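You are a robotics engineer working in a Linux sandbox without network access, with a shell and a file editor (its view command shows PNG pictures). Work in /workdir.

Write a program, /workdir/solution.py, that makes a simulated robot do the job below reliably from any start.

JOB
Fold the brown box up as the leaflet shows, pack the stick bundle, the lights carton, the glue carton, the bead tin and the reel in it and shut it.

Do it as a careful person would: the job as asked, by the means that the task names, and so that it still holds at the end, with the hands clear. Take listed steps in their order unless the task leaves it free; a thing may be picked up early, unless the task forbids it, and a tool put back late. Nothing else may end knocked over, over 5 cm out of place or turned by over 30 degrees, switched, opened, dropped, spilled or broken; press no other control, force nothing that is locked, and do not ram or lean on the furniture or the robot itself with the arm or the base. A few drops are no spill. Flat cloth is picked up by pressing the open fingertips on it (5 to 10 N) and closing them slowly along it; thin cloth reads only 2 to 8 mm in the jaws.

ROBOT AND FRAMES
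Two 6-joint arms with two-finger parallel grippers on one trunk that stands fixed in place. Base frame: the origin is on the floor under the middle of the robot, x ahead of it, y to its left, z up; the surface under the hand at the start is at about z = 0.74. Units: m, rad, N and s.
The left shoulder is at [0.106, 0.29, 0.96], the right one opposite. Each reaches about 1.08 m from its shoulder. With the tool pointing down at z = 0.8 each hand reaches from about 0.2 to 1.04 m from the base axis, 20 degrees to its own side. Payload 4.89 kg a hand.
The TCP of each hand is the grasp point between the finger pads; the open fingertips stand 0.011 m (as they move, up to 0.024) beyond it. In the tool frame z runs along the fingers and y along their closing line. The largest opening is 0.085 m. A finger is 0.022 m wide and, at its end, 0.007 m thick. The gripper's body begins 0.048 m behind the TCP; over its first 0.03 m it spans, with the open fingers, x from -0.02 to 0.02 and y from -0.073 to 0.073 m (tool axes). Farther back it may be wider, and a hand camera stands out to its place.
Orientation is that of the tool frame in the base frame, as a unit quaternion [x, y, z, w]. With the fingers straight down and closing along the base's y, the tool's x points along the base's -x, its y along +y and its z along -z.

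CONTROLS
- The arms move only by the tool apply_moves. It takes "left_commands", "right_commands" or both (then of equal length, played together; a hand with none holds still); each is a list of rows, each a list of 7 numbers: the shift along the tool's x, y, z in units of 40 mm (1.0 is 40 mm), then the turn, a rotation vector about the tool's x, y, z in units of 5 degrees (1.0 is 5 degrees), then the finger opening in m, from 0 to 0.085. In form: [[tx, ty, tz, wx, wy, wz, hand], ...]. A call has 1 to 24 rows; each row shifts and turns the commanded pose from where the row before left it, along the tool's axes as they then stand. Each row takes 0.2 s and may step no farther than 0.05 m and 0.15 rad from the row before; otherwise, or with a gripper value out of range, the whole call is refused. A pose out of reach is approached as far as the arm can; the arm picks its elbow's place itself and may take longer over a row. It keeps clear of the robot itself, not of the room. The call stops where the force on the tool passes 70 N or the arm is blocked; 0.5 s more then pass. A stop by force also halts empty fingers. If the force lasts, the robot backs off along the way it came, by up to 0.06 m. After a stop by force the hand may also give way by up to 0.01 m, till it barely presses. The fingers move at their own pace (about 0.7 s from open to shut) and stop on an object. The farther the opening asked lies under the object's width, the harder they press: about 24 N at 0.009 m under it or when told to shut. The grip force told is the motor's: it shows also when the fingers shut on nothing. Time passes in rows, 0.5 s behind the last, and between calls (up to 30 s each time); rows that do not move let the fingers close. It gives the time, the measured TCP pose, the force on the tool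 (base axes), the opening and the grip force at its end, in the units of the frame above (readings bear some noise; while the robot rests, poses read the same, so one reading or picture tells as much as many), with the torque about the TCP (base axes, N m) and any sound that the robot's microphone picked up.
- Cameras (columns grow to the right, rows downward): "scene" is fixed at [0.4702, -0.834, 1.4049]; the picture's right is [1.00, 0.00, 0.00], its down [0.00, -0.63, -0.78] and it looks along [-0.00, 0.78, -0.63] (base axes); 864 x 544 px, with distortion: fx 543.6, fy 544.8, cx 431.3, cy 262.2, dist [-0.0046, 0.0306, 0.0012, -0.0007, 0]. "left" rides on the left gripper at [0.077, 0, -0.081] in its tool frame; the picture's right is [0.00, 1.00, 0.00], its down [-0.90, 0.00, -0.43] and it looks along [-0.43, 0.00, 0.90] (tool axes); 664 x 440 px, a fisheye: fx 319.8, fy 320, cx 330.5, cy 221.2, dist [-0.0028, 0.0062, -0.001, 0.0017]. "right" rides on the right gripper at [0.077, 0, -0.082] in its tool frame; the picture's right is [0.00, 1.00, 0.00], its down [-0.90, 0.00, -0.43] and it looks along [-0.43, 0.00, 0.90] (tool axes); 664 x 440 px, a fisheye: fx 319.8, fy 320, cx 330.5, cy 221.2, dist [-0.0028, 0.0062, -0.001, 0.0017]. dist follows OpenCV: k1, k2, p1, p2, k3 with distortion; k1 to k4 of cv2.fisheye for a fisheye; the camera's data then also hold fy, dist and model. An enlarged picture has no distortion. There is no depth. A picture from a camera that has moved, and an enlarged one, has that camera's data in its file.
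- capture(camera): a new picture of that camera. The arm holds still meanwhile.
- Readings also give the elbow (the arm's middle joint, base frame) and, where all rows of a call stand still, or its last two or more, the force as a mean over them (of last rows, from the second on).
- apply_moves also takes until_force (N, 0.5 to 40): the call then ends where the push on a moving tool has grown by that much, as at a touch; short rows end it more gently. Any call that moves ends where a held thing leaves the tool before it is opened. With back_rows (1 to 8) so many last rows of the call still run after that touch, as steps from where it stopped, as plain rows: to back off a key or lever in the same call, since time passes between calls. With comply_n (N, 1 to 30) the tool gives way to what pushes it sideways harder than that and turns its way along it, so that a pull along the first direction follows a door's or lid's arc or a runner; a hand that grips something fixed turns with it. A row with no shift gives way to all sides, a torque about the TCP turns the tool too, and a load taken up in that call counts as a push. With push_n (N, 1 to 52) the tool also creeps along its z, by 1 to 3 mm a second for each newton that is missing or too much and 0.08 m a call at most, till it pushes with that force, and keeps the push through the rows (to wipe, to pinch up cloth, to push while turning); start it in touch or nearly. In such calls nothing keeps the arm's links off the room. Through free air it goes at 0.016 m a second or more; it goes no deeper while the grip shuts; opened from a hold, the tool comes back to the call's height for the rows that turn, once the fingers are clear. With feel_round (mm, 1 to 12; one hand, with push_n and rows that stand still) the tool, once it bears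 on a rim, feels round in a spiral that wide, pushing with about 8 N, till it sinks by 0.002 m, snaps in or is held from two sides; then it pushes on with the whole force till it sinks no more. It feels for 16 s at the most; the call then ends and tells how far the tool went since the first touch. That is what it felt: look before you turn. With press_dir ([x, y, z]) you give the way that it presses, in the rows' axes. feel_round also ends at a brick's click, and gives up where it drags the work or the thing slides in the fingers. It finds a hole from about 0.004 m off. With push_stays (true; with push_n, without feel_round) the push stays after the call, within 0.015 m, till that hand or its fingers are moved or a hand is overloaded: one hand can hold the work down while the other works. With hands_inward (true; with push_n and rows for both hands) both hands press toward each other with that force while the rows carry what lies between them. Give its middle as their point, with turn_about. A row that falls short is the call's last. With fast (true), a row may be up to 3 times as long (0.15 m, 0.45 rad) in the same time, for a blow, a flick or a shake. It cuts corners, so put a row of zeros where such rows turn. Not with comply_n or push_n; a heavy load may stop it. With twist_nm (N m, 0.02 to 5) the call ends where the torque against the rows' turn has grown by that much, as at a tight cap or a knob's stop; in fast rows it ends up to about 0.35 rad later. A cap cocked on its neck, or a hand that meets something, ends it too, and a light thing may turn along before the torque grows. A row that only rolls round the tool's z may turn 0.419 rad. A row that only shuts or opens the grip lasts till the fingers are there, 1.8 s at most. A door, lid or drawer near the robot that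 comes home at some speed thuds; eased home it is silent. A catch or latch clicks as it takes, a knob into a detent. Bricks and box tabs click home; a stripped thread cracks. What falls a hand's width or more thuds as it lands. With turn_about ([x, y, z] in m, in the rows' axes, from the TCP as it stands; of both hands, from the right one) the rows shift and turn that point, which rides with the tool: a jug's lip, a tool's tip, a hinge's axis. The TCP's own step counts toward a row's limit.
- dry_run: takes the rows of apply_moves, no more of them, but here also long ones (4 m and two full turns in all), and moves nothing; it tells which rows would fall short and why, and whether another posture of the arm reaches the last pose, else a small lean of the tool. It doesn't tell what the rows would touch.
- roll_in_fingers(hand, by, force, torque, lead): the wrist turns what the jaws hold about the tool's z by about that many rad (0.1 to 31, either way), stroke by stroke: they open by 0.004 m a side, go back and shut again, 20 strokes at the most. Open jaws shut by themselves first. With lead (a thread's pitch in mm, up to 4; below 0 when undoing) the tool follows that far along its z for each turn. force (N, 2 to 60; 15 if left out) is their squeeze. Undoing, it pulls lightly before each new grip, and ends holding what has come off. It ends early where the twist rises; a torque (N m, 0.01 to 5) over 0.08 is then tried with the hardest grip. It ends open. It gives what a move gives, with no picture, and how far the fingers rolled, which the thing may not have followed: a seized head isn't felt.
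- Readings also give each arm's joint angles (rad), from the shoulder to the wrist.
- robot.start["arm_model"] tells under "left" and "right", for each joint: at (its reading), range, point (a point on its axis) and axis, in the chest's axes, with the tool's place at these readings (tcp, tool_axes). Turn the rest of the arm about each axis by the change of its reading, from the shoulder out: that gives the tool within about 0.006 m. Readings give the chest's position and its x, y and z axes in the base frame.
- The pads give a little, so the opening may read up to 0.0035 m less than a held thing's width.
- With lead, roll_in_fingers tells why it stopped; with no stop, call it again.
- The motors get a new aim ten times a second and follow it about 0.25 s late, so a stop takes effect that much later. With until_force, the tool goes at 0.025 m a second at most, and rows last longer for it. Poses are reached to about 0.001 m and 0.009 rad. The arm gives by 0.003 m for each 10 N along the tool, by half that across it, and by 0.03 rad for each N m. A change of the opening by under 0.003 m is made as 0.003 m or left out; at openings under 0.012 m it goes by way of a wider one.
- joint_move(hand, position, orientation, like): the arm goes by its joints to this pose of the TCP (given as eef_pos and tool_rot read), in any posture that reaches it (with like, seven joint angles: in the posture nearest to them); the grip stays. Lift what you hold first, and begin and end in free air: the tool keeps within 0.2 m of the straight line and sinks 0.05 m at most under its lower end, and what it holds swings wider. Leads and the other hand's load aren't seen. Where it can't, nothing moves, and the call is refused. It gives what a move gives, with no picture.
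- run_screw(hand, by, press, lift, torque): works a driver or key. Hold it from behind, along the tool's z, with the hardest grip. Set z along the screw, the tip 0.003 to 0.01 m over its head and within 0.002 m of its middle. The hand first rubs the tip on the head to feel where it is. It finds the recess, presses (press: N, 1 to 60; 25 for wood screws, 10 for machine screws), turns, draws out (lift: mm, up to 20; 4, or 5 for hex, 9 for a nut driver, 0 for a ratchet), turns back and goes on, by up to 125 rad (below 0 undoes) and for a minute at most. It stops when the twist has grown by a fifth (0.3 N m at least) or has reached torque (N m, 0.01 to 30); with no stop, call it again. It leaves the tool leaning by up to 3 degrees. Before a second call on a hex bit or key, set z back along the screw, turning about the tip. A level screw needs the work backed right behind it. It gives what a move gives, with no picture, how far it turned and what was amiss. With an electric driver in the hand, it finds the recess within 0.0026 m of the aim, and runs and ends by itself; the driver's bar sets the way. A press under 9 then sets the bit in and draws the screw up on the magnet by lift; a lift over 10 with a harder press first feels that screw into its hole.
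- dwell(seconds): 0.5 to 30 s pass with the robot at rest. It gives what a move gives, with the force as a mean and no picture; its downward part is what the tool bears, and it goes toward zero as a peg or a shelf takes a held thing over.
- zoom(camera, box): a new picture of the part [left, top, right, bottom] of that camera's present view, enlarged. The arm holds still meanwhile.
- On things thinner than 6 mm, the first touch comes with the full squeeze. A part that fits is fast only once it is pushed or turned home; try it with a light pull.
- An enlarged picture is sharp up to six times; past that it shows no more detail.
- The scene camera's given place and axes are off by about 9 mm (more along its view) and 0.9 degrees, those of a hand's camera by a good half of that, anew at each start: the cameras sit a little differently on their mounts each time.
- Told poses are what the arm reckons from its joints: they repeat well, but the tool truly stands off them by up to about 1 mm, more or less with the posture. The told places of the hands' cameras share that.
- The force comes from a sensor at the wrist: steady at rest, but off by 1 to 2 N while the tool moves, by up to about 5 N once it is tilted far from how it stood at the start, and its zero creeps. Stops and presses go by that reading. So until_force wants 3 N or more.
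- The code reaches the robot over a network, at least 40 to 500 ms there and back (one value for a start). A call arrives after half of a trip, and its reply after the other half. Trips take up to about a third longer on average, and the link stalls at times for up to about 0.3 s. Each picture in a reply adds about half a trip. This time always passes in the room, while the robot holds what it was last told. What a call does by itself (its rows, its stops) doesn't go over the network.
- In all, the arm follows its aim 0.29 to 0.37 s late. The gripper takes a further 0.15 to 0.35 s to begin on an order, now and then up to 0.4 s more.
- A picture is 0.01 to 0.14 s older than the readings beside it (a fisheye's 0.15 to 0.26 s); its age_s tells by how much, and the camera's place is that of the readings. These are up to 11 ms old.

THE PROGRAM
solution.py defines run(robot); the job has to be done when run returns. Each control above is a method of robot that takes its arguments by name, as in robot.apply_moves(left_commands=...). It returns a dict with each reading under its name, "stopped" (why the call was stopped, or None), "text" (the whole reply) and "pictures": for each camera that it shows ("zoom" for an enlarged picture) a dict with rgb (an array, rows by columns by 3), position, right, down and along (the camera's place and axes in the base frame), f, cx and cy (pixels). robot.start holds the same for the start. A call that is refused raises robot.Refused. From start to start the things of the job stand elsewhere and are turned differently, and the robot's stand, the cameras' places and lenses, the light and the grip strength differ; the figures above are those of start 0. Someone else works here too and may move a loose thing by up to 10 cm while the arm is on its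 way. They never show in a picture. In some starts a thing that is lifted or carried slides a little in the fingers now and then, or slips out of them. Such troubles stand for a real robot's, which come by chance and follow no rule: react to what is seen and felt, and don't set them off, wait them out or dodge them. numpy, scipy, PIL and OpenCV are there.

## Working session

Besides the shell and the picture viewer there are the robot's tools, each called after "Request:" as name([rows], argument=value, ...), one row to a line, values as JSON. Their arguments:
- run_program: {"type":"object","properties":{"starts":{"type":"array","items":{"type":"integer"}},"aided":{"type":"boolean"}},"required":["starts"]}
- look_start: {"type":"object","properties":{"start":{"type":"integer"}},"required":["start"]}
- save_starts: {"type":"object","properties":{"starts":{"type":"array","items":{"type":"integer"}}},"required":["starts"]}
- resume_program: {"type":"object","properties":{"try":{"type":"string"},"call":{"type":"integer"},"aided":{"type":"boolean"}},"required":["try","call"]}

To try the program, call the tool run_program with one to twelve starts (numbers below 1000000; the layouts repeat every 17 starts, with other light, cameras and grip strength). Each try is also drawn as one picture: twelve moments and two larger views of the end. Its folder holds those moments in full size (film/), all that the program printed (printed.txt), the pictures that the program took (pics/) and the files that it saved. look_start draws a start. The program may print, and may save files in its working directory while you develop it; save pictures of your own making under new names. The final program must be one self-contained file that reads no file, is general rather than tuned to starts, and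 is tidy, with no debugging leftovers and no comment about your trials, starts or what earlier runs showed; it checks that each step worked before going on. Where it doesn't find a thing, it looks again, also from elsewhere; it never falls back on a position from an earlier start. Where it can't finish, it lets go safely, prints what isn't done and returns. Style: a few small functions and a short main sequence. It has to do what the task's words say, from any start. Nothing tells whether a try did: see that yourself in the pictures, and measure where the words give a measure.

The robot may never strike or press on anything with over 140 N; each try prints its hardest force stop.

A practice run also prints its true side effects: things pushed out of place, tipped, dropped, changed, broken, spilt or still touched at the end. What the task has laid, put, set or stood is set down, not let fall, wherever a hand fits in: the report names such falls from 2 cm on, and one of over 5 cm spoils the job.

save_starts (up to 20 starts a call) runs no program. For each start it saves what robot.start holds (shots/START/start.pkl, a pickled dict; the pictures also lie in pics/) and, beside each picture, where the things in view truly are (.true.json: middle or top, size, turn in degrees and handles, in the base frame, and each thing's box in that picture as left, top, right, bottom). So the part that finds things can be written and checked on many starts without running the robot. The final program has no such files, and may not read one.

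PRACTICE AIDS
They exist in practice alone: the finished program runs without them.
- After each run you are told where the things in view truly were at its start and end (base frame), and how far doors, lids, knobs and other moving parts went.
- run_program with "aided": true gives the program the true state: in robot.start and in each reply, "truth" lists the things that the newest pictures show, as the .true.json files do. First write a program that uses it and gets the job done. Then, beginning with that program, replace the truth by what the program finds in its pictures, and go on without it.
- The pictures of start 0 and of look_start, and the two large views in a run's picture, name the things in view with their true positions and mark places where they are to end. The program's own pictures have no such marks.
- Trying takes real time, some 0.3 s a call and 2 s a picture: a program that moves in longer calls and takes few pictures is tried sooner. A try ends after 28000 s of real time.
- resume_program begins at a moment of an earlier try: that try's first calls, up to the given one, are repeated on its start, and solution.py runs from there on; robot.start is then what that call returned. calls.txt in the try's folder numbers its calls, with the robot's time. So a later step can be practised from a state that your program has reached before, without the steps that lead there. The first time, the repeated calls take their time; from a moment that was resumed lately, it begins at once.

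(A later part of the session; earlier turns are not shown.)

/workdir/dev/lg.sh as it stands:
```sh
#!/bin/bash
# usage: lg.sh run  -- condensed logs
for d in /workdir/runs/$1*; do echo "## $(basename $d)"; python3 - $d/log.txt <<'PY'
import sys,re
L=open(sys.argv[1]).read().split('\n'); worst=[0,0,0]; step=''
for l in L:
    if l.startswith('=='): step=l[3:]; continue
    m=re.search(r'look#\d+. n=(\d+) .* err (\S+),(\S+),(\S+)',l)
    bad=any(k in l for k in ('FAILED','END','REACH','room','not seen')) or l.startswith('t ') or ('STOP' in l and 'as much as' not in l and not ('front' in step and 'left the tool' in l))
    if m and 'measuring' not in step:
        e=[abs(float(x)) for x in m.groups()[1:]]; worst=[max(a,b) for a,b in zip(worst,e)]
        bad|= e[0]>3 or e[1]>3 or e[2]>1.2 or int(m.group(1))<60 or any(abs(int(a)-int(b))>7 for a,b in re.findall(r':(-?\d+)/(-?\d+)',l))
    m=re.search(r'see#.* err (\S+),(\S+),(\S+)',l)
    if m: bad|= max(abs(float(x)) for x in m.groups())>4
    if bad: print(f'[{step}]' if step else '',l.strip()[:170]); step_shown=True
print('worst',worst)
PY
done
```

Request:
run_program(starts=[0,1,3,4,5,6,7,11], aided=true)

```text
start 0: the program ran to its end; ended at 1543 s after 611 calls; force stops 0; side effects: none; picture: runs/043_start0/film.png
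truly, at the start (base frame, m): brown box middle [0.443, -0.121, 0.741], turned 157.0 degrees; stick bundle middle [0.672, 0.264, 0.754], turned -102.0 degrees; brown box inside top [0.443, -0.123, 0.743], turned 157.0 degrees; lights carton middle [0.602, 0.279, 0.754], turned -102.0 degrees; glue carton middle [0.537, 0.292, 0.753], turned -102.0 degrees; bead tin middle [0.48, 0.347, 0.753], turned -102.0 degrees; reel middle [0.463, 0.265, 0.754], turned -102.0 degrees; green picking tray middle [0.574, 0.285, 0.745], turned -102.0 degrees; brown box left front ear middle [0.586, -0.06, 0.741], turned to -0.0 degrees (shut 90.0, open 0.0); brown box front wall middle [0.487, -0.018, 0.741], turned to -0.0 degrees (shut 90.0, open 0.0); brown box wall top middle [0.498, 0.009, 0.741], turned to -0.0 degrees (shut 90.0, open 0.0); brown box leaflet middle [0.786, -0.112, 0.873], turned -75.0 degrees; brown box inner wall middle [0.51, 0.035, 0.741], turned to -0.0 degrees (shut 90.0, open 0.0); brown box left side middle [0.542, -0.163, 0.741], turned to -0.0 degrees (shut 90.0, open 0.0); brown box right front ear middle [0.389, 0.024, 0.741], turned to -0.0 degrees (shut 90.0, open 0.0); brown box right side middle [0.345, -0.08, 0.741], turned to -0.0 degrees (shut 90.0, open 0.0)
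truly, at the end (base frame, m): brown box middle [0.542, -0.137, 0.741], turned 158.0 degrees; stick bundle middle [0.519, -0.19, 0.753], turned 158.0 degrees; brown box inside top [0.541, -0.139, 0.743], turned 158.0 degrees; lights carton middle [0.505, -0.106, 0.753], turned -112.0 degrees; glue carton middle [0.567, -0.125, 0.752], turned 158.0 degrees; bead tin middle [0.557, -0.158, 0.752], turned 146.0 degrees; reel middle [0.581, -0.094, 0.753], turned 146.0 degrees; brown box back wall middle [0.509, -0.218, 0.767], turned to 87.7 degrees (shut 90.0, open 0.0); brown box wall top middle [0.574, -0.06, 0.792], turned to 92.4 degrees (shut 90.0, open 0.0); green picking tray middle [0.574, 0.285, 0.745], turned -102.0 degrees; brown box right back ear middle [0.462, -0.194, 0.767], turned to 89.4 degrees (shut 90.0, open 0.0); brown box left back ear middle [0.56, -0.234, 0.767], turned to 89.4 degrees (shut 90.0, open 0.0); brown box front wall middle [0.575, -0.057, 0.767], turned to 89.5 degrees (shut 90.0, open 0.0); brown box right front ear middle [0.525, -0.04, 0.767], turned to 89.6 degrees (shut 90.0, open 0.0); brown box inner wall middle [0.572, -0.063, 0.767], turned to 86.8 degrees (shut 90.0, open 0.0); brown box lid flap middle [0.57, -0.067, 0.766], turned to 85.6 degrees (shut 90.0, open 0.0)
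truly, parts that move: brown box left front ear turns from 90 (shut) to 0 (open) degrees: -0 at the start, -16.5 to 145.4 on the way, 89.6 at the end; brown box front wall turns from 90 (shut) to 0 (open) degrees: -0 at the start, -0 to 92.8 on the way, 89.5 at the end; brown box wall top turns from 90 (shut) to 0 (open) degrees: -0 at the start, -0 to 95.1 on the way, 92.4 at the end; brown box inner wall turns from 90 (shut) to 0 (open) degrees: -0 at the start, -0 to 120.6 on the way, 86.8 at the end; brown box left side turns from 90 (shut) to 0 (open) degrees: -0 at the start, -0 to 142.1 on the way, 89.6 at the end; brown box right front ear turns from 90 (shut) to 0 (open) degrees: -0 at the start, -13.6 to 146.1 on the way, 89.6 at the end; brown box right side turns from 90 (shut) to 0 (open) degrees: -0 at the start, -0 to 141.1 on the way, 89.6 at the end; brown box lid flap turns from 90 (shut) to 0 (open) degrees: 0 at the start, 0 to 97.3 on the way, 85.6 at the end

start 1: the program ran to its end; ended at 1013 s after 371 calls; force stops 0; side effects: none; picture: runs/043_start1/film.png
truly, at the start (base frame, m): brown box middle [0.407, -0.21, 0.741], turned 165.0 degrees; stick bundle middle [0.338, 0.198, 0.754], turned 120.0 degrees; brown box inside top [0.407, -0.212, 0.743], turned 165.0 degrees; lights carton middle [0.401, 0.234, 0.754], turned 120.0 degrees; glue carton middle [0.458, 0.267, 0.753], turned 120.0 degrees; bead tin middle [0.537, 0.264, 0.753], turned 120.0 degrees; reel middle [0.495, 0.337, 0.754], turned 120.0 degrees; brown box leaflet middle [0.726, -0.197, 0.873], turned -94.0 degrees; brown box left front ear middle [0.539, -0.129, 0.741], turned to -0.0 degrees (shut 90.0, open 0.0); brown box left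 side middle [0.511, -0.238, 0.741], turned to -0.0 degrees (shut 90.0, open 0.0); brown box front wall middle [0.436, -0.102, 0.741], turned to -0.0 degrees (shut 90.0, open 0.0); brown box wall top middle [0.443, -0.074, 0.741], turned to -0.0 degrees (shut 90.0, open 0.0); brown box inner wall middle [0.451, -0.046, 0.741], turned to -0.0 degrees (shut 90.0, open 0.0); brown box left back ear middle [0.481, -0.346, 0.741], turned to 0.0 degrees (shut 90.0, open 0.0); brown box right front ear middle [0.333, -0.074, 0.741], turned to -0.0 degrees (shut 90.0, open 0.0); brown box back wall middle [0.378, -0.319, 0.741], turned to -0.0 degrees (shut 90.0, open 0.0)
truly, at the end (base frame, m): brown box middle [0.485, -0.098, 0.788], turned 169.0 degrees; stick bundle middle [0.338, 0.198, 0.754], turned 120.0 degrees; brown box inside top [0.485, -0.1, 0.788], turned 169.0 degrees; lights carton middle [0.401, 0.234, 0.754], turned 120.0 degrees; glue carton middle [0.458, 0.267, 0.753], turned 120.0 degrees; bead tin middle [0.537, 0.264, 0.753], turned 120.0 degrees; reel middle [0.495, 0.337, 0.754], turned 120.0 degrees; brown box wall top middle [0.493, -0.055, 0.875], turned to 92.8 degrees (shut 90.0, open 0.0); brown box front wall middle [0.496, -0.039, 0.856], turned to 89.5 degrees (shut 90.0, open 0.0); brown box inner wall middle [0.495, -0.045, 0.852], turned to 86.4 degrees (shut 90.0, open 0.0); brown box right side middle [0.402, -0.096, 0.809], turned to 89.5 degrees (shut 90.0, open 0.0); brown box left side middle [0.563, -0.127, 0.809], turned to 89.5 degrees (shut 90.0, open 0.0); green picking tray middle [0.425, 0.248, 0.745], turned 120.0 degrees; brown box right back ear middle [0.417, -0.172, 0.764], turned to 86.7 degrees (shut 90.0, open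 0.0); brown box left back ear middle [0.521, -0.192, 0.764], turned to 86.0 degrees (shut 90.0, open 0.0); brown box back wall middle [0.466, -0.195, 0.741], turned to 32.2 degrees (shut 90.0, open 0.0)
truly, parts that move: brown box left front ear turns from 90 (shut) to 0 (open) degrees: -0 at the start, -13 to 146.5 on the way, 89.6 at the end; brown box left side turns from 90 (shut) to 0 (open) degrees: -0 at the start, -0 to 140.9 on the way, 89.5 at the end; brown box front wall turns from 90 (shut) to 0 (open) degrees: -0 at the start, -0 to 92.7 on the way, 89.5 at the end; brown box wall top turns from 90 (shut) to 0 (open) degrees: -0 at the start, -0 to 94.8 on the way, 92.8 at the end; brown box inner wall turns from 90 (shut) to 0 (open) degrees: -0 at the start, -0 to 120.4 on the way, 86.4 at the end; brown box left back ear turns from 90 (shut) to 0 (open) degrees: 0 at the start, -13 to 145.8 on the way, 86 at the end; brown box right front ear turns from 90 (shut) to 0 (open) degrees: -0 at the start, -13.3 to 145 on the way, 89.6 at the end; brown box back wall turns from 90 (shut) to 0 (open) degrees: -0 at the start, -0.1 to 40.7 on the way, 32.2 at the end
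The job is not done: folding ('wing', -1) (a pose was out of the arm's reach)

start 3: the program ran to its end; ended at 1228 s after 471 calls; force stops 0; side effects: none; picture: runs/043_start3/film.png
truly, at the start (base frame, m): brown box middle [0.384, -0.048, 0.741], turned -150.0 degrees; stick bundle middle [0.342, 0.316, 0.754], turned 65.0 degrees; brown box inside top [0.385, -0.05, 0.743], turned -150.0 degrees; lights carton middle [0.407, 0.285, 0.754], turned 65.0 degrees; glue carton middle [0.467, 0.256, 0.753], turned 65.0 degrees; bead tin middle [0.509, 0.19, 0.753], turned 65.0 degrees; reel middle [0.545, 0.265, 0.754], turned 65.0 degrees; green picking tray middle [0.432, 0.273, 0.745], turned 65.0 degrees; brown box leaflet middle [0.752, -0.021, 0.873], turned -94.0 degrees; brown box left back ear middle [0.533, -0.092, 0.741], turned to 0.0 degrees (shut 90.0, open 0.0); brown box left side middle [0.477, 0.005, 0.741], turned to -0.0 degrees (shut 90.0, open 0.0); brown box left lid wing middle [0.579, -0.193, 0.741], turned to 0.0 degrees (shut 90.0, open 0.0); brown box back wall middle [0.44, -0.146, 0.741], turned to -0.0 degrees (shut 90.0, open 0.0); brown box left front ear middle [0.421, 0.103, 0.741], turned to -0.0 degrees (shut 90.0, open 0.0); brown box lid middle [0.493, -0.238, 0.741], turned to 0.0 degrees (shut 90.0, open 0.0); brown box front wall middle [0.328, 0.049, 0.741], turned to -0.0 degrees (shut 90.0, open 0.0)
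truly, at the end (base frame, m): brown box middle [0.4, -0.137, 0.741], turned -149.0 degrees; stick bundle middle [0.359, 0.291, 0.754], turned 68.0 degrees; brown box inside top [0.4, -0.138, 0.743], turned -149.0 degrees; lights carton middle [0.405, 0.285, 0.754], turned 64.0 degrees; glue carton middle [0.467, 0.256, 0.753], turned 65.0 degrees; bead tin middle [0.509, 0.19, 0.753], turned 65.0 degrees; reel middle [0.545, 0.266, 0.754], turned 65.0 degrees; brown box lid flap middle [0.533, -0.357, 0.89], turned to 56.1 degrees (shut 90.0, open 0.0); brown box right lid wing middle [0.43, -0.334, 0.838], turned to 94.2 degrees (shut 90.0, open 0.0); brown box lid middle [0.5, -0.303, 0.82], turned to 1.7 degrees (shut 90.0, open 0.0); brown box left lid wing middle [0.559, -0.256, 0.838], turned to 94.3 degrees (shut 90.0, open 0.0); green picking tray middle [0.432, 0.273, 0.745], turned 65.0 degrees; brown box back wall middle [0.455, -0.229, 0.756], turned to 35.1 degrees (shut 90.0, open 0.0); brown box right back ear middle [0.398, -0.237, 0.767], turned to 86.1 degrees (shut 90.0, open 0.0); brown box left back ear middle [0.489, -0.182, 0.767], turned to 87.2 degrees (shut 90.0, open 0.0); brown box right side middle [0.33, -0.179, 0.767], turned to 89.5 degrees (shut 90.0, open 0.0)
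truly, parts that move: brown box left back ear turns from 90 (shut) to 0 (open) degrees: 0 at the start, -12 to 147.7 on the way, 87.2 at the end; brown box left side turns from 90 (shut) to 0 (open) degrees: -0 at the start, -0 to 140.4 on the way, 89.5 at the end; brown box left lid wing turns from 90 (shut) to 0 (open) degrees: 0 at the start, 0 to 157.6 on the way, 94.3 at the end; brown box back wall turns from 90 (shut) to 0 (open) degrees: -0 at the start, -0.2 to 40.6 on the way, 35.1 at the end; brown box left front ear turns from 90 (shut) to 0 (open) degrees: -0 at the start, -12.1 to 146.8 on the way, 89.6 at the end; brown box lid turns from 90 (shut) to 0 (open) degrees: 0 at the start, -0.1 to 15.7 on the way, 1.7 at the end; brown box front wall turns from 90 (shut) to 0 (open) degrees: -0 at the start, -0 to 92.5 on the way, 89.5 at the end; brown box lid flap turns from 90 (shut) to 0 (open) degrees: 0 at the start, 0 to 96.4 on the way, 56.1 at the end
The job is not done: the stick bundle is not packed

start 4: the program ran to its end; ended at 1343 s after 492 calls; force stops 0; side effects: none; picture: runs/043_start4/film.png
truly, at the start (base frame, m): brown box middle [0.435, -0.137, 0.741], turned -149.0 degrees; stick bundle middle [0.523, 0.383, 0.754], turned 16.0 degrees; brown box inside top [0.436, -0.139, 0.743], turned -149.0 degrees; lights carton middle [0.543, 0.313, 0.754], turned 16.0 degrees; glue carton middle [0.561, 0.25, 0.753], turned 16.0 degrees; bead tin middle [0.54, 0.174, 0.753], turned 16.0 degrees; reel middle [0.62, 0.197, 0.754], turned 16.0 degrees; green picking tray middle [0.551, 0.287, 0.745], turned 16.0 degrees; brown box left side middle [0.527, -0.083, 0.741], turned to -0.0 degrees (shut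 90.0, open 0.0); brown box left back ear middle [0.584, -0.179, 0.741], turned to 0.0 degrees (shut 90.0, open 0.0); brown box leaflet middle [0.797, -0.135, 0.873], turned -71.0 degrees; brown box back wall middle [0.492, -0.234, 0.741], turned to -0.0 degrees (shut 90.0, open 0.0); brown box left front ear middle [0.47, 0.014, 0.741], turned to -0.0 degrees (shut 90.0, open 0.0); brown box front wall middle [0.378, -0.041, 0.741], turned to -0.0 degrees (shut 90.0, open 0.0); brown box left lid wing middle [0.632, -0.279, 0.741], turned to 0.0 degrees (shut 90.0, open 0.0); brown box wall top middle [0.363, -0.016, 0.741], turned to -0.0 degrees (shut 90.0, open 0.0)
truly, at the end (base frame, m): brown box middle [0.442, -0.141, 0.741], turned -149.0 degrees; stick bundle middle [0.472, -0.191, 0.753], turned 31.0 degrees; brown box inside top [0.443, -0.143, 0.743], turned -149.0 degrees; lights carton middle [0.397, -0.153, 0.753], turned -59.0 degrees; glue carton middle [0.451, -0.115, 0.752], turned 31.0 degrees; bead tin middle [0.469, -0.146, 0.752], turned -44.0 degrees; reel middle [0.432, -0.087, 0.753], turned -43.0 degrees; brown box wall top middle [0.399, -0.07, 0.792], turned to 91.9 degrees (shut 90.0, open 0.0); brown box back wall middle [0.487, -0.216, 0.767], turned to 87.7 degrees (shut 90.0, open 0.0); brown box right back ear middle [0.439, -0.24, 0.767], turned to 89.5 degrees (shut 90.0, open 0.0); brown box left back ear middle [0.53, -0.185, 0.767], turned to 89.5 degrees (shut 90.0, open 0.0); brown box front wall middle [0.397, -0.067, 0.767], turned to 89.4 degrees (shut 90.0, open 0.0); brown box right front ear middle [0.354, -0.097, 0.767], turned to 89.6 degrees (shut 90.0, open 0.0); brown box inner wall middle [0.401, -0.073, 0.767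], turned to 87.3 degrees (shut 90.0, open 0.0); brown box lid flap middle [0.403, -0.077, 0.766], turned to 85.5 degrees (shut 90.0, open 0.0); brown box lid middle [0.445, -0.147, 0.79], turned to 94.2 degrees (shut 90.0, open 0.0)
truly, parts that move: brown box left side turns from 90 (shut) to 0 (open) degrees: -0 at the start, -0 to 140.7 on the way, 89.6 at the end; brown box left back ear turns from 90 (shut) to 0 (open) degrees: 0 at the start, -12.6 to 146.5 on the way, 89.5 at the end; brown box back wall turns from 90 (shut) to 0 (open) degrees: -0 at the start, -0.1 to 90.5 on the way, 87.7 at the end; brown box left front ear turns from 90 (shut) to 0 (open) degrees: -0 at the start, -12.6 to 144.3 on the way, 89.6 at the end; brown box front wall turns from 90 (shut) to 0 (open) degrees: -0 at the start, -0 to 92.3 on the way, 89.4 at the end; brown box left lid wing turns from 90 (shut) to 0 (open) degrees: 0 at the start, 0 to 156.4 on the way, 93 at the end; brown box wall top turns from 90 (shut) to 0 (open) degrees: -0 at the start, -0 to 94.3 on the way, 91.9 at the end; brown box lid flap turns from 90 (shut) to 0 (open) degrees: 0 at the start, 0 to 98.1 on the way, 85.5 at the end

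start 5: the program ran to its end; ended at 1261 s after 535 calls; force stops 0; side effects: none; picture: runs/043_start5/film.png
truly, at the start (base frame, m): brown box middle [0.419, -0.325, 0.741], turned -172.0 degrees; stick bundle middle [0.511, 0.042, 0.754], turned -147.0 degrees; brown box inside top [0.419, -0.327, 0.743], turned -172.0 degrees; lights carton middle [0.473, 0.102, 0.754], turned -147.0 degrees; glue carton middle [0.437, 0.158, 0.753], turned -147.0 degrees; bead tin middle [0.437, 0.237, 0.753], turned -147.0 degrees; reel middle [0.366, 0.192, 0.754], turned -147.0 degrees; brown box left back ear middle [0.54, -0.421, 0.741], turned to 0.0 degrees (shut 90.0, open 0.0); brown box left side middle [0.525, -0.311, 0.741], turned to -0.0 degrees (shut 90.0, open 0.0); brown box leaflet middle [0.782, -0.178, 0.873], turned -103.0 degrees; brown box left lid wing middle [0.545, -0.533, 0.741], turned to 0.0 degrees (shut 90.0, open 0.0); brown box back wall middle [0.434, -0.436, 0.741], turned to -0.0 degrees (shut 90.0, open 0.0); brown box left front ear middle [0.509, -0.199, 0.741], turned to -0.0 degrees (shut 90.0, open 0.0); green picking tray middle [0.458, 0.126, 0.745], turned -147.0 degrees; brown box lid middle [0.448, -0.542, 0.741], turned to 0.0 degrees (shut 90.0, open 0.0); brown box front wall middle [0.403, -0.214, 0.741], turned to -0.0 degrees (shut 90.0, open 0.0)
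truly, at the end (base frame, m): brown box middle [0.451, -0.275, 0.741], turned -170.0 degrees; stick bundle middle [0.46, -0.333, 0.753], turned -170.0 degrees; brown box inside top [0.451, -0.277, 0.743], turned -170.0 degrees; lights carton middle [0.405, -0.271, 0.753], turned 100.0 degrees; glue carton middle [0.466, -0.255, 0.752], turned -170.0 degrees; bead tin middle [0.475, -0.29, 0.752], turned 133.0 degrees; reel middle [0.461, -0.221, 0.753], turned 133.0 degrees; green picking tray middle [0.458, 0.126, 0.745], turned -147.0 degrees; brown box back wall middle [0.466, -0.362, 0.767], turned to 87.7 degrees (shut 90.0, open 0.0); brown box wall top middle [0.436, -0.193, 0.792], turned to 92.3 degrees (shut 90.0, open 0.0); brown box right back ear middle [0.413, -0.367, 0.767], turned to 89.4 degrees (shut 90.0, open 0.0); brown box left back ear middle [0.518, -0.348, 0.767], turned to 89.4 degrees (shut 90.0, open 0.0); brown box front wall middle [0.435, -0.19, 0.767], turned to 89.5 degrees (shut 90.0, open 0.0); brown box right front ear middle [0.384, -0.203, 0.767], turned to 89.6 degrees (shut 90.0, open 0.0); brown box inner wall middle [0.437, -0.197, 0.767], turned to 86.9 degrees (shut 90.0, open 0.0); brown box lid flap middle [0.437, -0.201, 0.766], turned to 85.6 degrees (shut 90.0, open 0.0)
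truly, parts that move: brown box left back ear turns from 90 (shut) to 0 (open) degrees: 0 at the start, -12.3 to 143.8 on the way, 89.4 at the end; brown box left side turns from 90 (shut) to 0 (open) degrees: -0 at the start, -0 to 140.5 on the way, 89.6 at the end; brown box left lid wing turns from 90 (shut) to 0 (open) degrees: 0 at the start, 0 to 157.3 on the way, 93.5 at the end; brown box back wall turns from 90 (shut) to 0 (open) degrees: -0 at the start, -0 to 90.5 on the way, 87.7 at the end; brown box left front ear turns from 90 (shut) to 0 (open) degrees: -0 at the start, -12.3 to 144.3 on the way, 89.6 at the end; brown box lid turns from 90 (shut) to 0 (open) degrees: 0 at the start, -0.2 to 94.2 on the way, 94.2 at the end; brown box front wall turns from 90 (shut) to 0 (open) degrees: -0 at the start, -0 to 92.8 on the way, 89.5 at the end; brown box lid flap turns from 90 (shut) to 0 (open) degrees: 0 at the start, 0 to 97.3 on the way, 85.6 at the end

start 6: the program ran to its end; ended at 194 s after 110 calls; force stops 0; side effects: none; picture: runs/043_start6/film.png
truly, at the start (base frame, m): brown box middle [0.327, -0.29, 0.741], turned 175.0 degrees; stick bundle middle [0.464, -0.006, 0.754], turned -160.0 degrees; brown box inside top [0.327, -0.291, 0.743], turned 175.0 degrees; lights carton middle [0.439, 0.062, 0.754], turned -160.0 degrees; glue carton middle [0.417, 0.124, 0.753], turned -160.0 degrees; bead tin middle [0.433, 0.201, 0.753], turned -160.0 degrees; reel middle [0.354, 0.172, 0.754], turned -160.0 degrees; brown box leaflet middle [0.707, -0.156, 0.873], turned -94.0 degrees; green picking tray middle [0.43, 0.088, 0.745], turned -160.0 degrees; brown box left front ear middle [0.444, -0.187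, 0.741], turned to -0.0 degrees (shut 90.0, open 0.0); brown box left side middle [0.434, -0.299, 0.741], turned to -0.0 degrees (shut 90.0, open 0.0); brown box left back ear middle [0.424, -0.41, 0.741], turned to 0.0 degrees (shut 90.0, open 0.0)
truly, at the end (base frame, m): brown box middle [0.327, -0.29, 0.741], turned 175.0 degrees; stick bundle middle [0.464, -0.006, 0.754], turned -160.0 degrees; brown box inside top [0.327, -0.291, 0.743], turned 175.0 degrees; lights carton middle [0.439, 0.062, 0.754], turned -160.0 degrees; glue carton middle [0.417, 0.124, 0.753], turned -160.0 degrees; bead tin middle [0.433, 0.201, 0.753], turned -160.0 degrees; reel middle [0.354, 0.172, 0.754], turned -160.0 degrees; brown box right side middle [0.22, -0.28, 0.741], turned to -0.0 degrees (shut 90.0, open 0.0); brown box front wall middle [0.337, -0.178, 0.741], turned to -0.0 degrees (shut 90.0, open 0.0); brown box back wall middle [0.317, -0.401, 0.741], turned to -0.0 degrees (shut 90.0, open 0.0); brown box left side middle [0.434, -0.299, 0.741], turned to -0.0 degrees (shut 90.0, open 0.0); brown box wall top middle [0.339, -0.149, 0.741], turned to -0.0 degrees (shut 90.0, open 0.0); brown box right front ear middle [0.23, -0.168, 0.741], turned to -0.0 degrees (shut 90.0, open 0.0); brown box right back ear middle [0.211, -0.391, 0.741], turned to 0.0 degrees (shut 90.0, open 0.0); brown box left front ear middle [0.444, -0.187, 0.741], turned to -0.0 degrees (shut 90.0, open 0.0); brown box left back ear middle [0.424, -0.41, 0.741], turned to 0.0 degrees (shut 90.0, open 0.0)
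truly, parts that move: brown box left front ear turns from 90 (shut) to 0 (open) degrees: -0 at the start, -0 to -0 on the way, -0 at the end; brown box left side turns from 90 (shut) to 0 (open) degrees: -0 at the start, -0 to -0 on the way, -0 at the end; brown box left back ear turns from 90 (shut) to 0 (open) degrees: 0 at the start, 0 to 0 on the way, 0 at the end; brown box lid flap turns from 90 (shut) to 0 (open) degrees: 0 at the start, 0 to 0 on the way, 0 at the end; brown box lid turns from 90 (shut) to 0 (open) degrees: 0 at the start, 0 to 0 on the way, 0 at the end; brown box right lid wing turns from 90 (shut) to 0 (open) degrees: 0 at the start, 0 to 0 on the way, 0 at the end; brown box inner wall turns from 90 (shut) to 0 (open) degrees: -0 at the start, -0 to -0 on the way, -0 at the end; brown box left lid wing turns from 90 (shut) to 0 (open) degrees: 0 at the start, 0 to 0 on the way, 0 at the end
The job is not done: measuring the box (a pose was out of the arm's reach)

start 7: the program ran to its end; ended at 647 s after 268 calls; force stops 1, the hardest at 78 N; side effects: kit box is still touched; kit box front is still touched; kit box inner is still touched; picture: runs/043_start7/film.png
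truly, at the start (base frame, m): brown box middle [0.427, -0.198, 0.741], turned 177.0 degrees; stick bundle middle [0.511, 0.184, 0.754], turned -166.0 degrees; brown box inside top [0.427, -0.2, 0.743], turned 177.0 degrees; lights carton middle [0.493, 0.253, 0.754], turned -166.0 degrees; glue carton middle [0.477, 0.317, 0.753], turned -166.0 degrees; bead tin middle [0.501, 0.393, 0.753], turned -166.0 degrees; reel middle [0.419, 0.372, 0.754], turned -166.0 degrees; brown box leaflet middle [0.681, -0.151, 0.873], turned -79.0 degrees; brown box left front ear middle [0.54, -0.091, 0.741], turned to -0.0 degrees (shut 90.0, open 0.0); brown box left side middle [0.534, -0.204, 0.741], turned to -0.0 degrees (shut 90.0, open 0.0); green picking tray middle [0.486, 0.281, 0.745], turned -166.0 degrees; brown box front wall middle [0.433, -0.086, 0.741], turned to -0.0 degrees (shut 90.0, open 0.0); brown box wall top middle [0.435, -0.057, 0.741], turned to -0.0 degrees (shut 90.0, open 0.0); brown box inner wall middle [0.436, -0.029, 0.741], turned to -0.0 degrees (shut 90.0, open 0.0); brown box left back ear middle [0.529, -0.315, 0.741], turned to 0.0 degrees (shut 90.0, open 0.0); brown box back wall middle [0.422, -0.31, 0.741], turned to -0.0 degrees (shut 90.0, open 0.0)
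truly, at the end (base frame, m): brown box middle [0.461, -0.242, 0.752], turned -169.0 degrees; stick bundle middle [0.511, 0.184, 0.754], turned -166.0 degrees; brown box inside top [0.461, -0.244, 0.754], turned -169.0 degrees; lights carton middle [0.493, 0.253, 0.754], turned -166.0 degrees; glue carton middle [0.477, 0.317, 0.753], turned -166.0 degrees; bead tin middle [0.501, 0.393, 0.753], turned -166.0 degrees; reel middle [0.419, 0.372, 0.754], turned -166.0 degrees; brown box right front ear middle [0.394, -0.173, 0.787], turned to 89.6 degrees (shut 90.0, open 0.0); brown box wall top middle [0.446, -0.166, 0.813], turned to 65.7 degrees (shut 90.0, open 0.0); brown box inner wall middle [0.446, -0.168, 0.789], turned to 111.0 degrees (shut 90.0, open 0.0); brown box front wall middle [0.445, -0.16, 0.787], turned to 89.9 degrees (shut 90.0, open 0.0); brown box right back ear middle [0.425, -0.337, 0.769], turned to 88.2 degrees (shut 90.0, open 0.0); brown box left back ear middle [0.53, -0.317, 0.769], turned to 87.0 degrees (shut 90.0, open 0.0); brown box right side middle [0.381, -0.26, 0.778], turned to 89.0 degrees (shut 90.0, open 0.0); brown box back wall middle [0.482, -0.352, 0.742], turned to 4.3 degrees (shut 90.0, open 0.0); brown box left side middle [0.542, -0.229, 0.778], turned to 89.0 degrees (shut 90.0, open 0.0)
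truly, parts that move: brown box left front ear turns from 90 (shut) to 0 (open) degrees: -0 at the start, -13.4 to 146.5 on the way, 86.8 at the end; brown box left side turns from 90 (shut) to 0 (open) degrees: -0 at the start, -0 to 141.1 on the way, 89 at the end; brown box front wall turns from 90 (shut) to 0 (open) degrees: -0 at the start, -0 to 92.6 on the way, 89.9 at the end; brown box wall top turns from 90 (shut) to 0 (open) degrees: -0 at the start, -0 to 93.2 on the way, 65.7 at the end; brown box inner wall turns from 90 (shut) to 0 (open) degrees: -0 at the start, -0 to 111 on the way, 111 at the end; brown box left back ear turns from 90 (shut) to 0 (open) degrees: 0 at the start, -13.4 to 146.4 on the way, 87 at the end; brown box back wall turns from 90 (shut) to 0 (open) degrees: -0 at the start, -0 to 4.3 on the way, 4.3 at the end; brown box lid flap turns from 90 (shut) to 0 (open) degrees: 0 at the start, 0 to 0.3 on the way, 0.2 at the end
The job is not done: a move was stopped: stopped in row 5 (right hand): the force on the tool passed its limit at 78 N (the readings are from after the stop); the commanded pose is now the measured one

start 11: the program ran to its end; ended at 233 s after 123 calls; force stops 0; side effects: none; picture: runs/043_start11/film.png
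truly, at the start (base frame, m): brown box middle [0.834, -0.206, 0.741], turned -151.0 degrees; stick bundle middle [0.489, 0.216, 0.754], turned 39.0 degrees; brown box inside top [0.834, -0.208, 0.743], turned -151.0 degrees; lights carton middle [0.534, 0.16, 0.754], turned 39.0 degrees; glue carton middle [0.575, 0.109, 0.753], turned 39.0 degrees; bead tin middle [0.585, 0.03, 0.753], turned 39.0 degrees; reel middle [0.65, 0.083, 0.754], turned 39.0 degrees; brown box right front ear middle [0.686, -0.159, 0.741], turned to -0.0 degrees (shut 90.0, open 0.0); green picking tray middle [0.551, 0.139, 0.745], turned 39.0 degrees; brown box right side middle [0.74, -0.258, 0.741], turned to -0.0 degrees (shut 90.0, open 0.0); brown box inner wall middle [0.752, -0.058, 0.741], turned to -0.0 degrees (shut 90.0, open 0.0); brown box wall top middle [0.766, -0.082, 0.741], turned to -0.0 degrees (shut 90.0, open 0.0); brown box front wall middle [0.78, -0.108, 0.741], turned to -0.0 degrees (shut 90.0, open 0.0)
truly, at the end (base frame, m): brown box middle [0.779, -0.192, 0.741], turned -152.0 degrees; stick bundle middle [0.489, 0.216, 0.754], turned 39.0 degrees; brown box inside top [0.78, -0.193, 0.743], turned -152.0 degrees; lights carton middle [0.534, 0.16, 0.754], turned 39.0 degrees; glue carton middle [0.575, 0.109, 0.753], turned 39.0 degrees; bead tin middle [0.585, 0.03, 0.753], turned 39.0 degrees; reel middle [0.65, 0.083, 0.754], turned 39.0 degrees; brown box right side middle [0.685, -0.243, 0.742], turned to 0.2 degrees (shut 90.0, open 0.0); brown box front wall middle [0.726, -0.093, 0.742], turned to 0.0 degrees (shut 90.0, open 0.0); brown box left side middle [0.873, -0.141, 0.742], turned to 0.3 degrees (shut 90.0, open 0.0); brown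 box back wall middle [0.832, -0.291, 0.741], turned to 0.0 degrees (shut 90.0, open 0.0); brown box wall top middle [0.712, -0.068, 0.742], turned to 0.0 degrees (shut 90.0, open 0.0); brown box right front ear middle [0.631, -0.144, 0.742], turned to 0.0 degrees (shut 90.0, open 0.0); brown box left front ear middle [0.82, -0.042, 0.742], turned to 0.0 degrees (shut 90.0, open 0.0); brown box right back ear middle [0.738, -0.341, 0.742], turned to 0.0 degrees (shut 90.0, open 0.0); brown box inner wall middle [0.698, -0.043, 0.742], turned to 0.0 degrees (shut 90.0, open 0.0)
truly, parts that move: brown box right front ear turns from 90 (shut) to 0 (open) degrees: -0 at the start, -0 to -0 on the way, 0 at the end; brown box right side turns from 90 (shut) to 0 (open) degrees: -0 at the start, -0 to 0.2 on the way, 0.2 at the end; brown box inner wall turns from 90 (shut) to 0 (open) degrees: -0 at the start, -0 to -0 on the way, 0 at the end; brown box wall top turns from 90 (shut) to 0 (open) degrees: -0 at the start, -0 to -0 on the way, 0 at the end; brown box front wall turns from 90 (shut) to 0 (open) degrees: -0 at the start, -0 to -0 on the way, 0 at the end; brown box lid flap turns from 90 (shut) to 0 (open) degrees: 0 at the start, 0 to 0.4 on the way, 0.4 at the end; brown box lid turns from 90 (shut) to 0 (open) degrees: 0 at the start, 0 to 0 on the way, -0 at the end; brown box right lid wing turns from 90 (shut) to 0 (open) degrees: 0 at the start, 0 to 0.3 on the way, 0.3 at the end
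The job is not done: measuring the box (a pose was out of the arm's reach)
```

```bash
cd /workdir; dev/lg.sh 043 | cut -c1-200
```

```text
## 043_start0
[folding ('ear', -1, -1) 297.2 call 117] room ('ear', -1, -1) 2 -> [ 493. -141.] -23 17
[folding back 639.6 call 238] room back 20 -> [ 484. -136.] -22 20
[folding ('wing', -1) 809.4 call 294] room ('wing', -1) -32 -> [ 534. -125.] -22 17
[folding ('wing', -1) 809.4 call 294] look#38r n=181 536,-140,-24.4 err -0.2,-0.6,0.2 base:24/34
[folding ('wing', -1) 809.4 call 294] REACH ["right hand out of reach, approached as far as the arm can: row 2 (row 2: the arm would meet the robot's body; short by 0.002 m and 0.07 rad)"]
[folding ('wing', -1) 809.4 call 294] FAILED a pose was out of the arm's reach
[folding ('wing', -1) 944.7 call 349] REACH ["right hand out of reach, approached as far as the arm can: row 2 (row 2: the arm would meet the robot's body; short by 0.002 m and 0.052 rad)"]
[folding ('wing', -1) 944.7 call 349] FAILED a pose was out of the arm's reach
[stick bundle 1177.3 call 433] not seen stick bundle 0.53
[stick bundle 1177.3 call 433] not seen stick bundle 0.53
[stick bundle 1177.3 call 433] not seen stick bundle 0.49
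[stick bundle 1177.3 call 433] not seen stick bundle 0.43
[stick bundle 1177.3 call 433] look#61l n=136 542,-136,-21.8 err -0.1,4.4,0.2 back:31/36
[lights carton 1259.1 call 480] look#67l n=99 543,-137,-21.8 err 0.9,3.6,0.2 inner:90/86
[glue carton 1303.8 call 503] not seen glue carton 0.51
[glue carton 1303.8 call 503] look#75l n=107 542,-137,-21.8 err 0.1,3.4,0.2 inner:90/86
[reel 1403.9 call 555] not seen reel 0.52
[shutting the lid 1459.5 call 584] t 1542.6
worst [1.6, 4.4, 0.5]
## 043_start1
[folding ('ear', -1, -1) 299.6 call 116] room ('ear', -1, -1) -71 -> [479. -64.] -15 19
[folding back 677.9 call 250] room back 56 -> [484. -82.] -14 56
[folding ('wing', -1) 846.8 call 306] REACH ["right hand out of reach, approached as far as the arm can: row 2 (row 2: the arm would meet the robot's body; short by 0.002 m and 0.087 rad)"]
[folding ('wing', -1) 846.8 call 306] FAILED a pose was out of the arm's reach
[folding ('wing', -1) 846.8 call 306] look#37r n=57 464,-81,1.4 err -21.8,-2.0,13.4 inner:90/86 base:25/0
[folding ('wing', -1) 894.2 call 325] FAILED the box was moved
[folding ('wing', -1) 894.2 call 325] look#39r n=53 463,-79,3.0 err -23.7,-0.4,15.1 inner:90/86 base:28/0
[folding ('wing', -1) 929.8 call 339] FAILED the box was moved
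[folding ('wing', -1) 965.5 call 353] REACH ["right hand out of reach, approached as far as the arm can: row 2 (row 2: the arm would meet the robot's body; short by 0.003 m and 0.087 rad)"]
[folding ('wing', -1) 965.5 call 353] FAILED a pose was out of the arm's reach
[folding ('wing', -1) 965.5 call 353] END folding ('wing', -1) (a pose was out of the arm's reach)
[folding ('wing', -1) 965.5 call 353] t 1012.3
worst [23.7, 2.0, 15.1]
## 043_start11
[measuring the box 11.4 call 10] room ('side', 1) -37 -> [ 765. -179.] 30 19
[measuring the box 11.4 call 10] REACH ['left hand out of reach, approached as far as the arm can: row 17 (row 17: joint 3 at its end (1 is at the shoulder); short by 0.005 m and 0.07 rad)']
[measuring the box 11.4 call 10] FAILED a pose was out of the arm's reach
[measuring the box 93.3 call 48] REACH ['left hand out of reach, approached as far as the arm can: row 17 (row 17: joint 3 at its end (1 is at the shoulder); short by 0.004 m and 0.07 rad)']
[measuring the box 93.3 call 48] FAILED a pose was out of the arm's reach
[measuring the box 139.8 call 73] REACH ['left hand out of reach, approached as far as the arm can: row 18 (row 18: joint 3 at its end (1 is at the shoulder); short by 0.008 m and 0.14 rad)']
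[measuring the box 139.8 call 73] FAILED a pose was out of the arm's reach
[measuring the box 186.6 call 98] REACH ['left hand out of reach, approached as far as the arm can: row 17 (row 17: joint 3 at its end (1 is at the shoulder); short by 0.004 m and 0.07 rad)']
[measuring the box 186.6 call 98] FAILED a pose was out of the arm's reach
[measuring the box 186.6 call 98] END measuring the box (a pose was out of the arm's reach)
[measuring the box 186.6 call 98] t 233.1
worst [0, 0, 0]
## 043_start3
[folding ('side', -1) 167.1 call 74] room ('side', -1) -29 -> [ 427. -104.] 30 15
[folding back 671.4 call 252] room back 8 -> [ 395. -134.] 31 45
[folding ('wing', 1) 780.1 call 289] room ('wing', 1) 5 -> [ 392. -137.] 30 22
[stick bundle 1088.3 call 397] FAILED the stick bundle was no longer where it had been seen
[stick bundle 1088.3 call 397] FAILED the stick bundle was no longer where it had been seen
[stick bundle 1088.3 call 397] not seen stick bundle 0.53
[stick bundle 1088.3 call 397] FAILED the stick bundle was no longer where it had been seen
[stick bundle 1088.3 call 397] FAILED the stick bundle was no longer where it had been seen
[stick bundle 1088.3 call 397] FAILED the stick bundle was no longer where it had been seen
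[stick bundle 1088.3 call 397] END the stick bundle is not packed
[stick bundle 1088.3 call 397] t 1228.3
worst [1.0, 1.6, 0.3]
## 043_start4
[folding back 636.8 call 226] room back 69 -> [ 442. -140.] 31 69
[stick bundle 1011.4 call 349] look#45l n=164 441,-143,31.1 err -1.6,3.2,-0.2
[lights carton 1059.5 call 372] look#51l n=59 443,-143,31.2 err -0.1,1.6,-0.1 inner:90/87
[reel 1208.0 call 442] look#69l n=48 443,-145,30.6 err -0.8,0.6,-0.7 inner:90/87
[shutting the lid 1255.8 call 465] t 1342.4
worst [1.7, 3.2, 0.7]
## 043_start5
[folding ('side', -1) 144.8 call 71] room ('side', -1) -45 -> [ 461. -279.] 8 17
[folding back 608.8 call 247] room back 61 -> [ 466. -289.] 9 61
[folding ('wing', 1) 680.0 call 271] room ('wing', 1) -9 -> [ 444. -274.] 8 15
[lights carton 1025.5 call 415] look#55l n=59 449,-277,10.1 err -1.9,0.8,-0.2 inner:90/86
[shutting the lid 1183.8 call 508] t 1260.8
worst [3.0, 2.4, 1.2]
## 043_start6
[measuring the box 11.0 call 10] REACH ['left hand out of reach, approached as far as the arm can: row 18 (row 18: the arm would meet the other arm; short by 0.006 m and 0.14 rad)']
[measuring the box 11.0 call 10] FAILED a pose was out of the arm's reach
[measuring the box 57.7 call 35] REACH ['left hand out of reach, approached as far as the arm can: row 18 (row 18: the arm would meet the other arm; short by 0.006 m and 0.122 rad)']
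[measuring the box 57.7 call 35] FAILED a pose was out of the arm's reach
[measuring the box 103.1 call 60] REACH ['left hand out of reach, approached as far as the arm can: row 18 (row 18: the arm would meet the other arm; short by 0.006 m and 0.122 rad)']
[measuring the box 103.1 call 60] FAILED a pose was out of the arm's reach
[measuring the box 148.4 call 85] REACH ['left hand out of reach, approached as far as the arm can: row 18 (row 18: the arm would meet the other arm; short by 0.006 m and 0.122 rad)']
[measuring the box 148.4 call 85] FAILED a pose was out of the arm's reach
[measuring the box 148.4 call 85] END measuring the box (a pose was out of the arm's reach)
[measuring the box 148.4 call 85] t 193.9
worst [0, 0, 0]
## 043_start7
[measuring the box 11.0 call 10] room ('side', 1) -11 -> [ 391. -188.] -2 16
[folding ('side', 1) 111.7 call 61] room ('side', 1) 1 -> [ 388. -169.] -3 14
[folding ('ear', -1, -1) 321.0 call 142] room ('ear', -1, -1) -50 -> [ 455. -240.] 12 15
[folding front 578.9 call 241] FAILED the inner wall did not close on the ears
[folding front 578.9 call 241] STOP stopped in row 5 (right hand): the force on the tool passed its limit at 78 N (the readings are from after the stop); the commanded pose is now the me
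[folding front 578.9 call 241] END a move was stopped: stopped in row 5 (right hand): the force on the tool passed its limit at 78 N (the readings are from after the stop); the commanded pose is now t
[folding front 578.9 call 241] t 646.9
worst [0.7, 1.8, 0.3]
```

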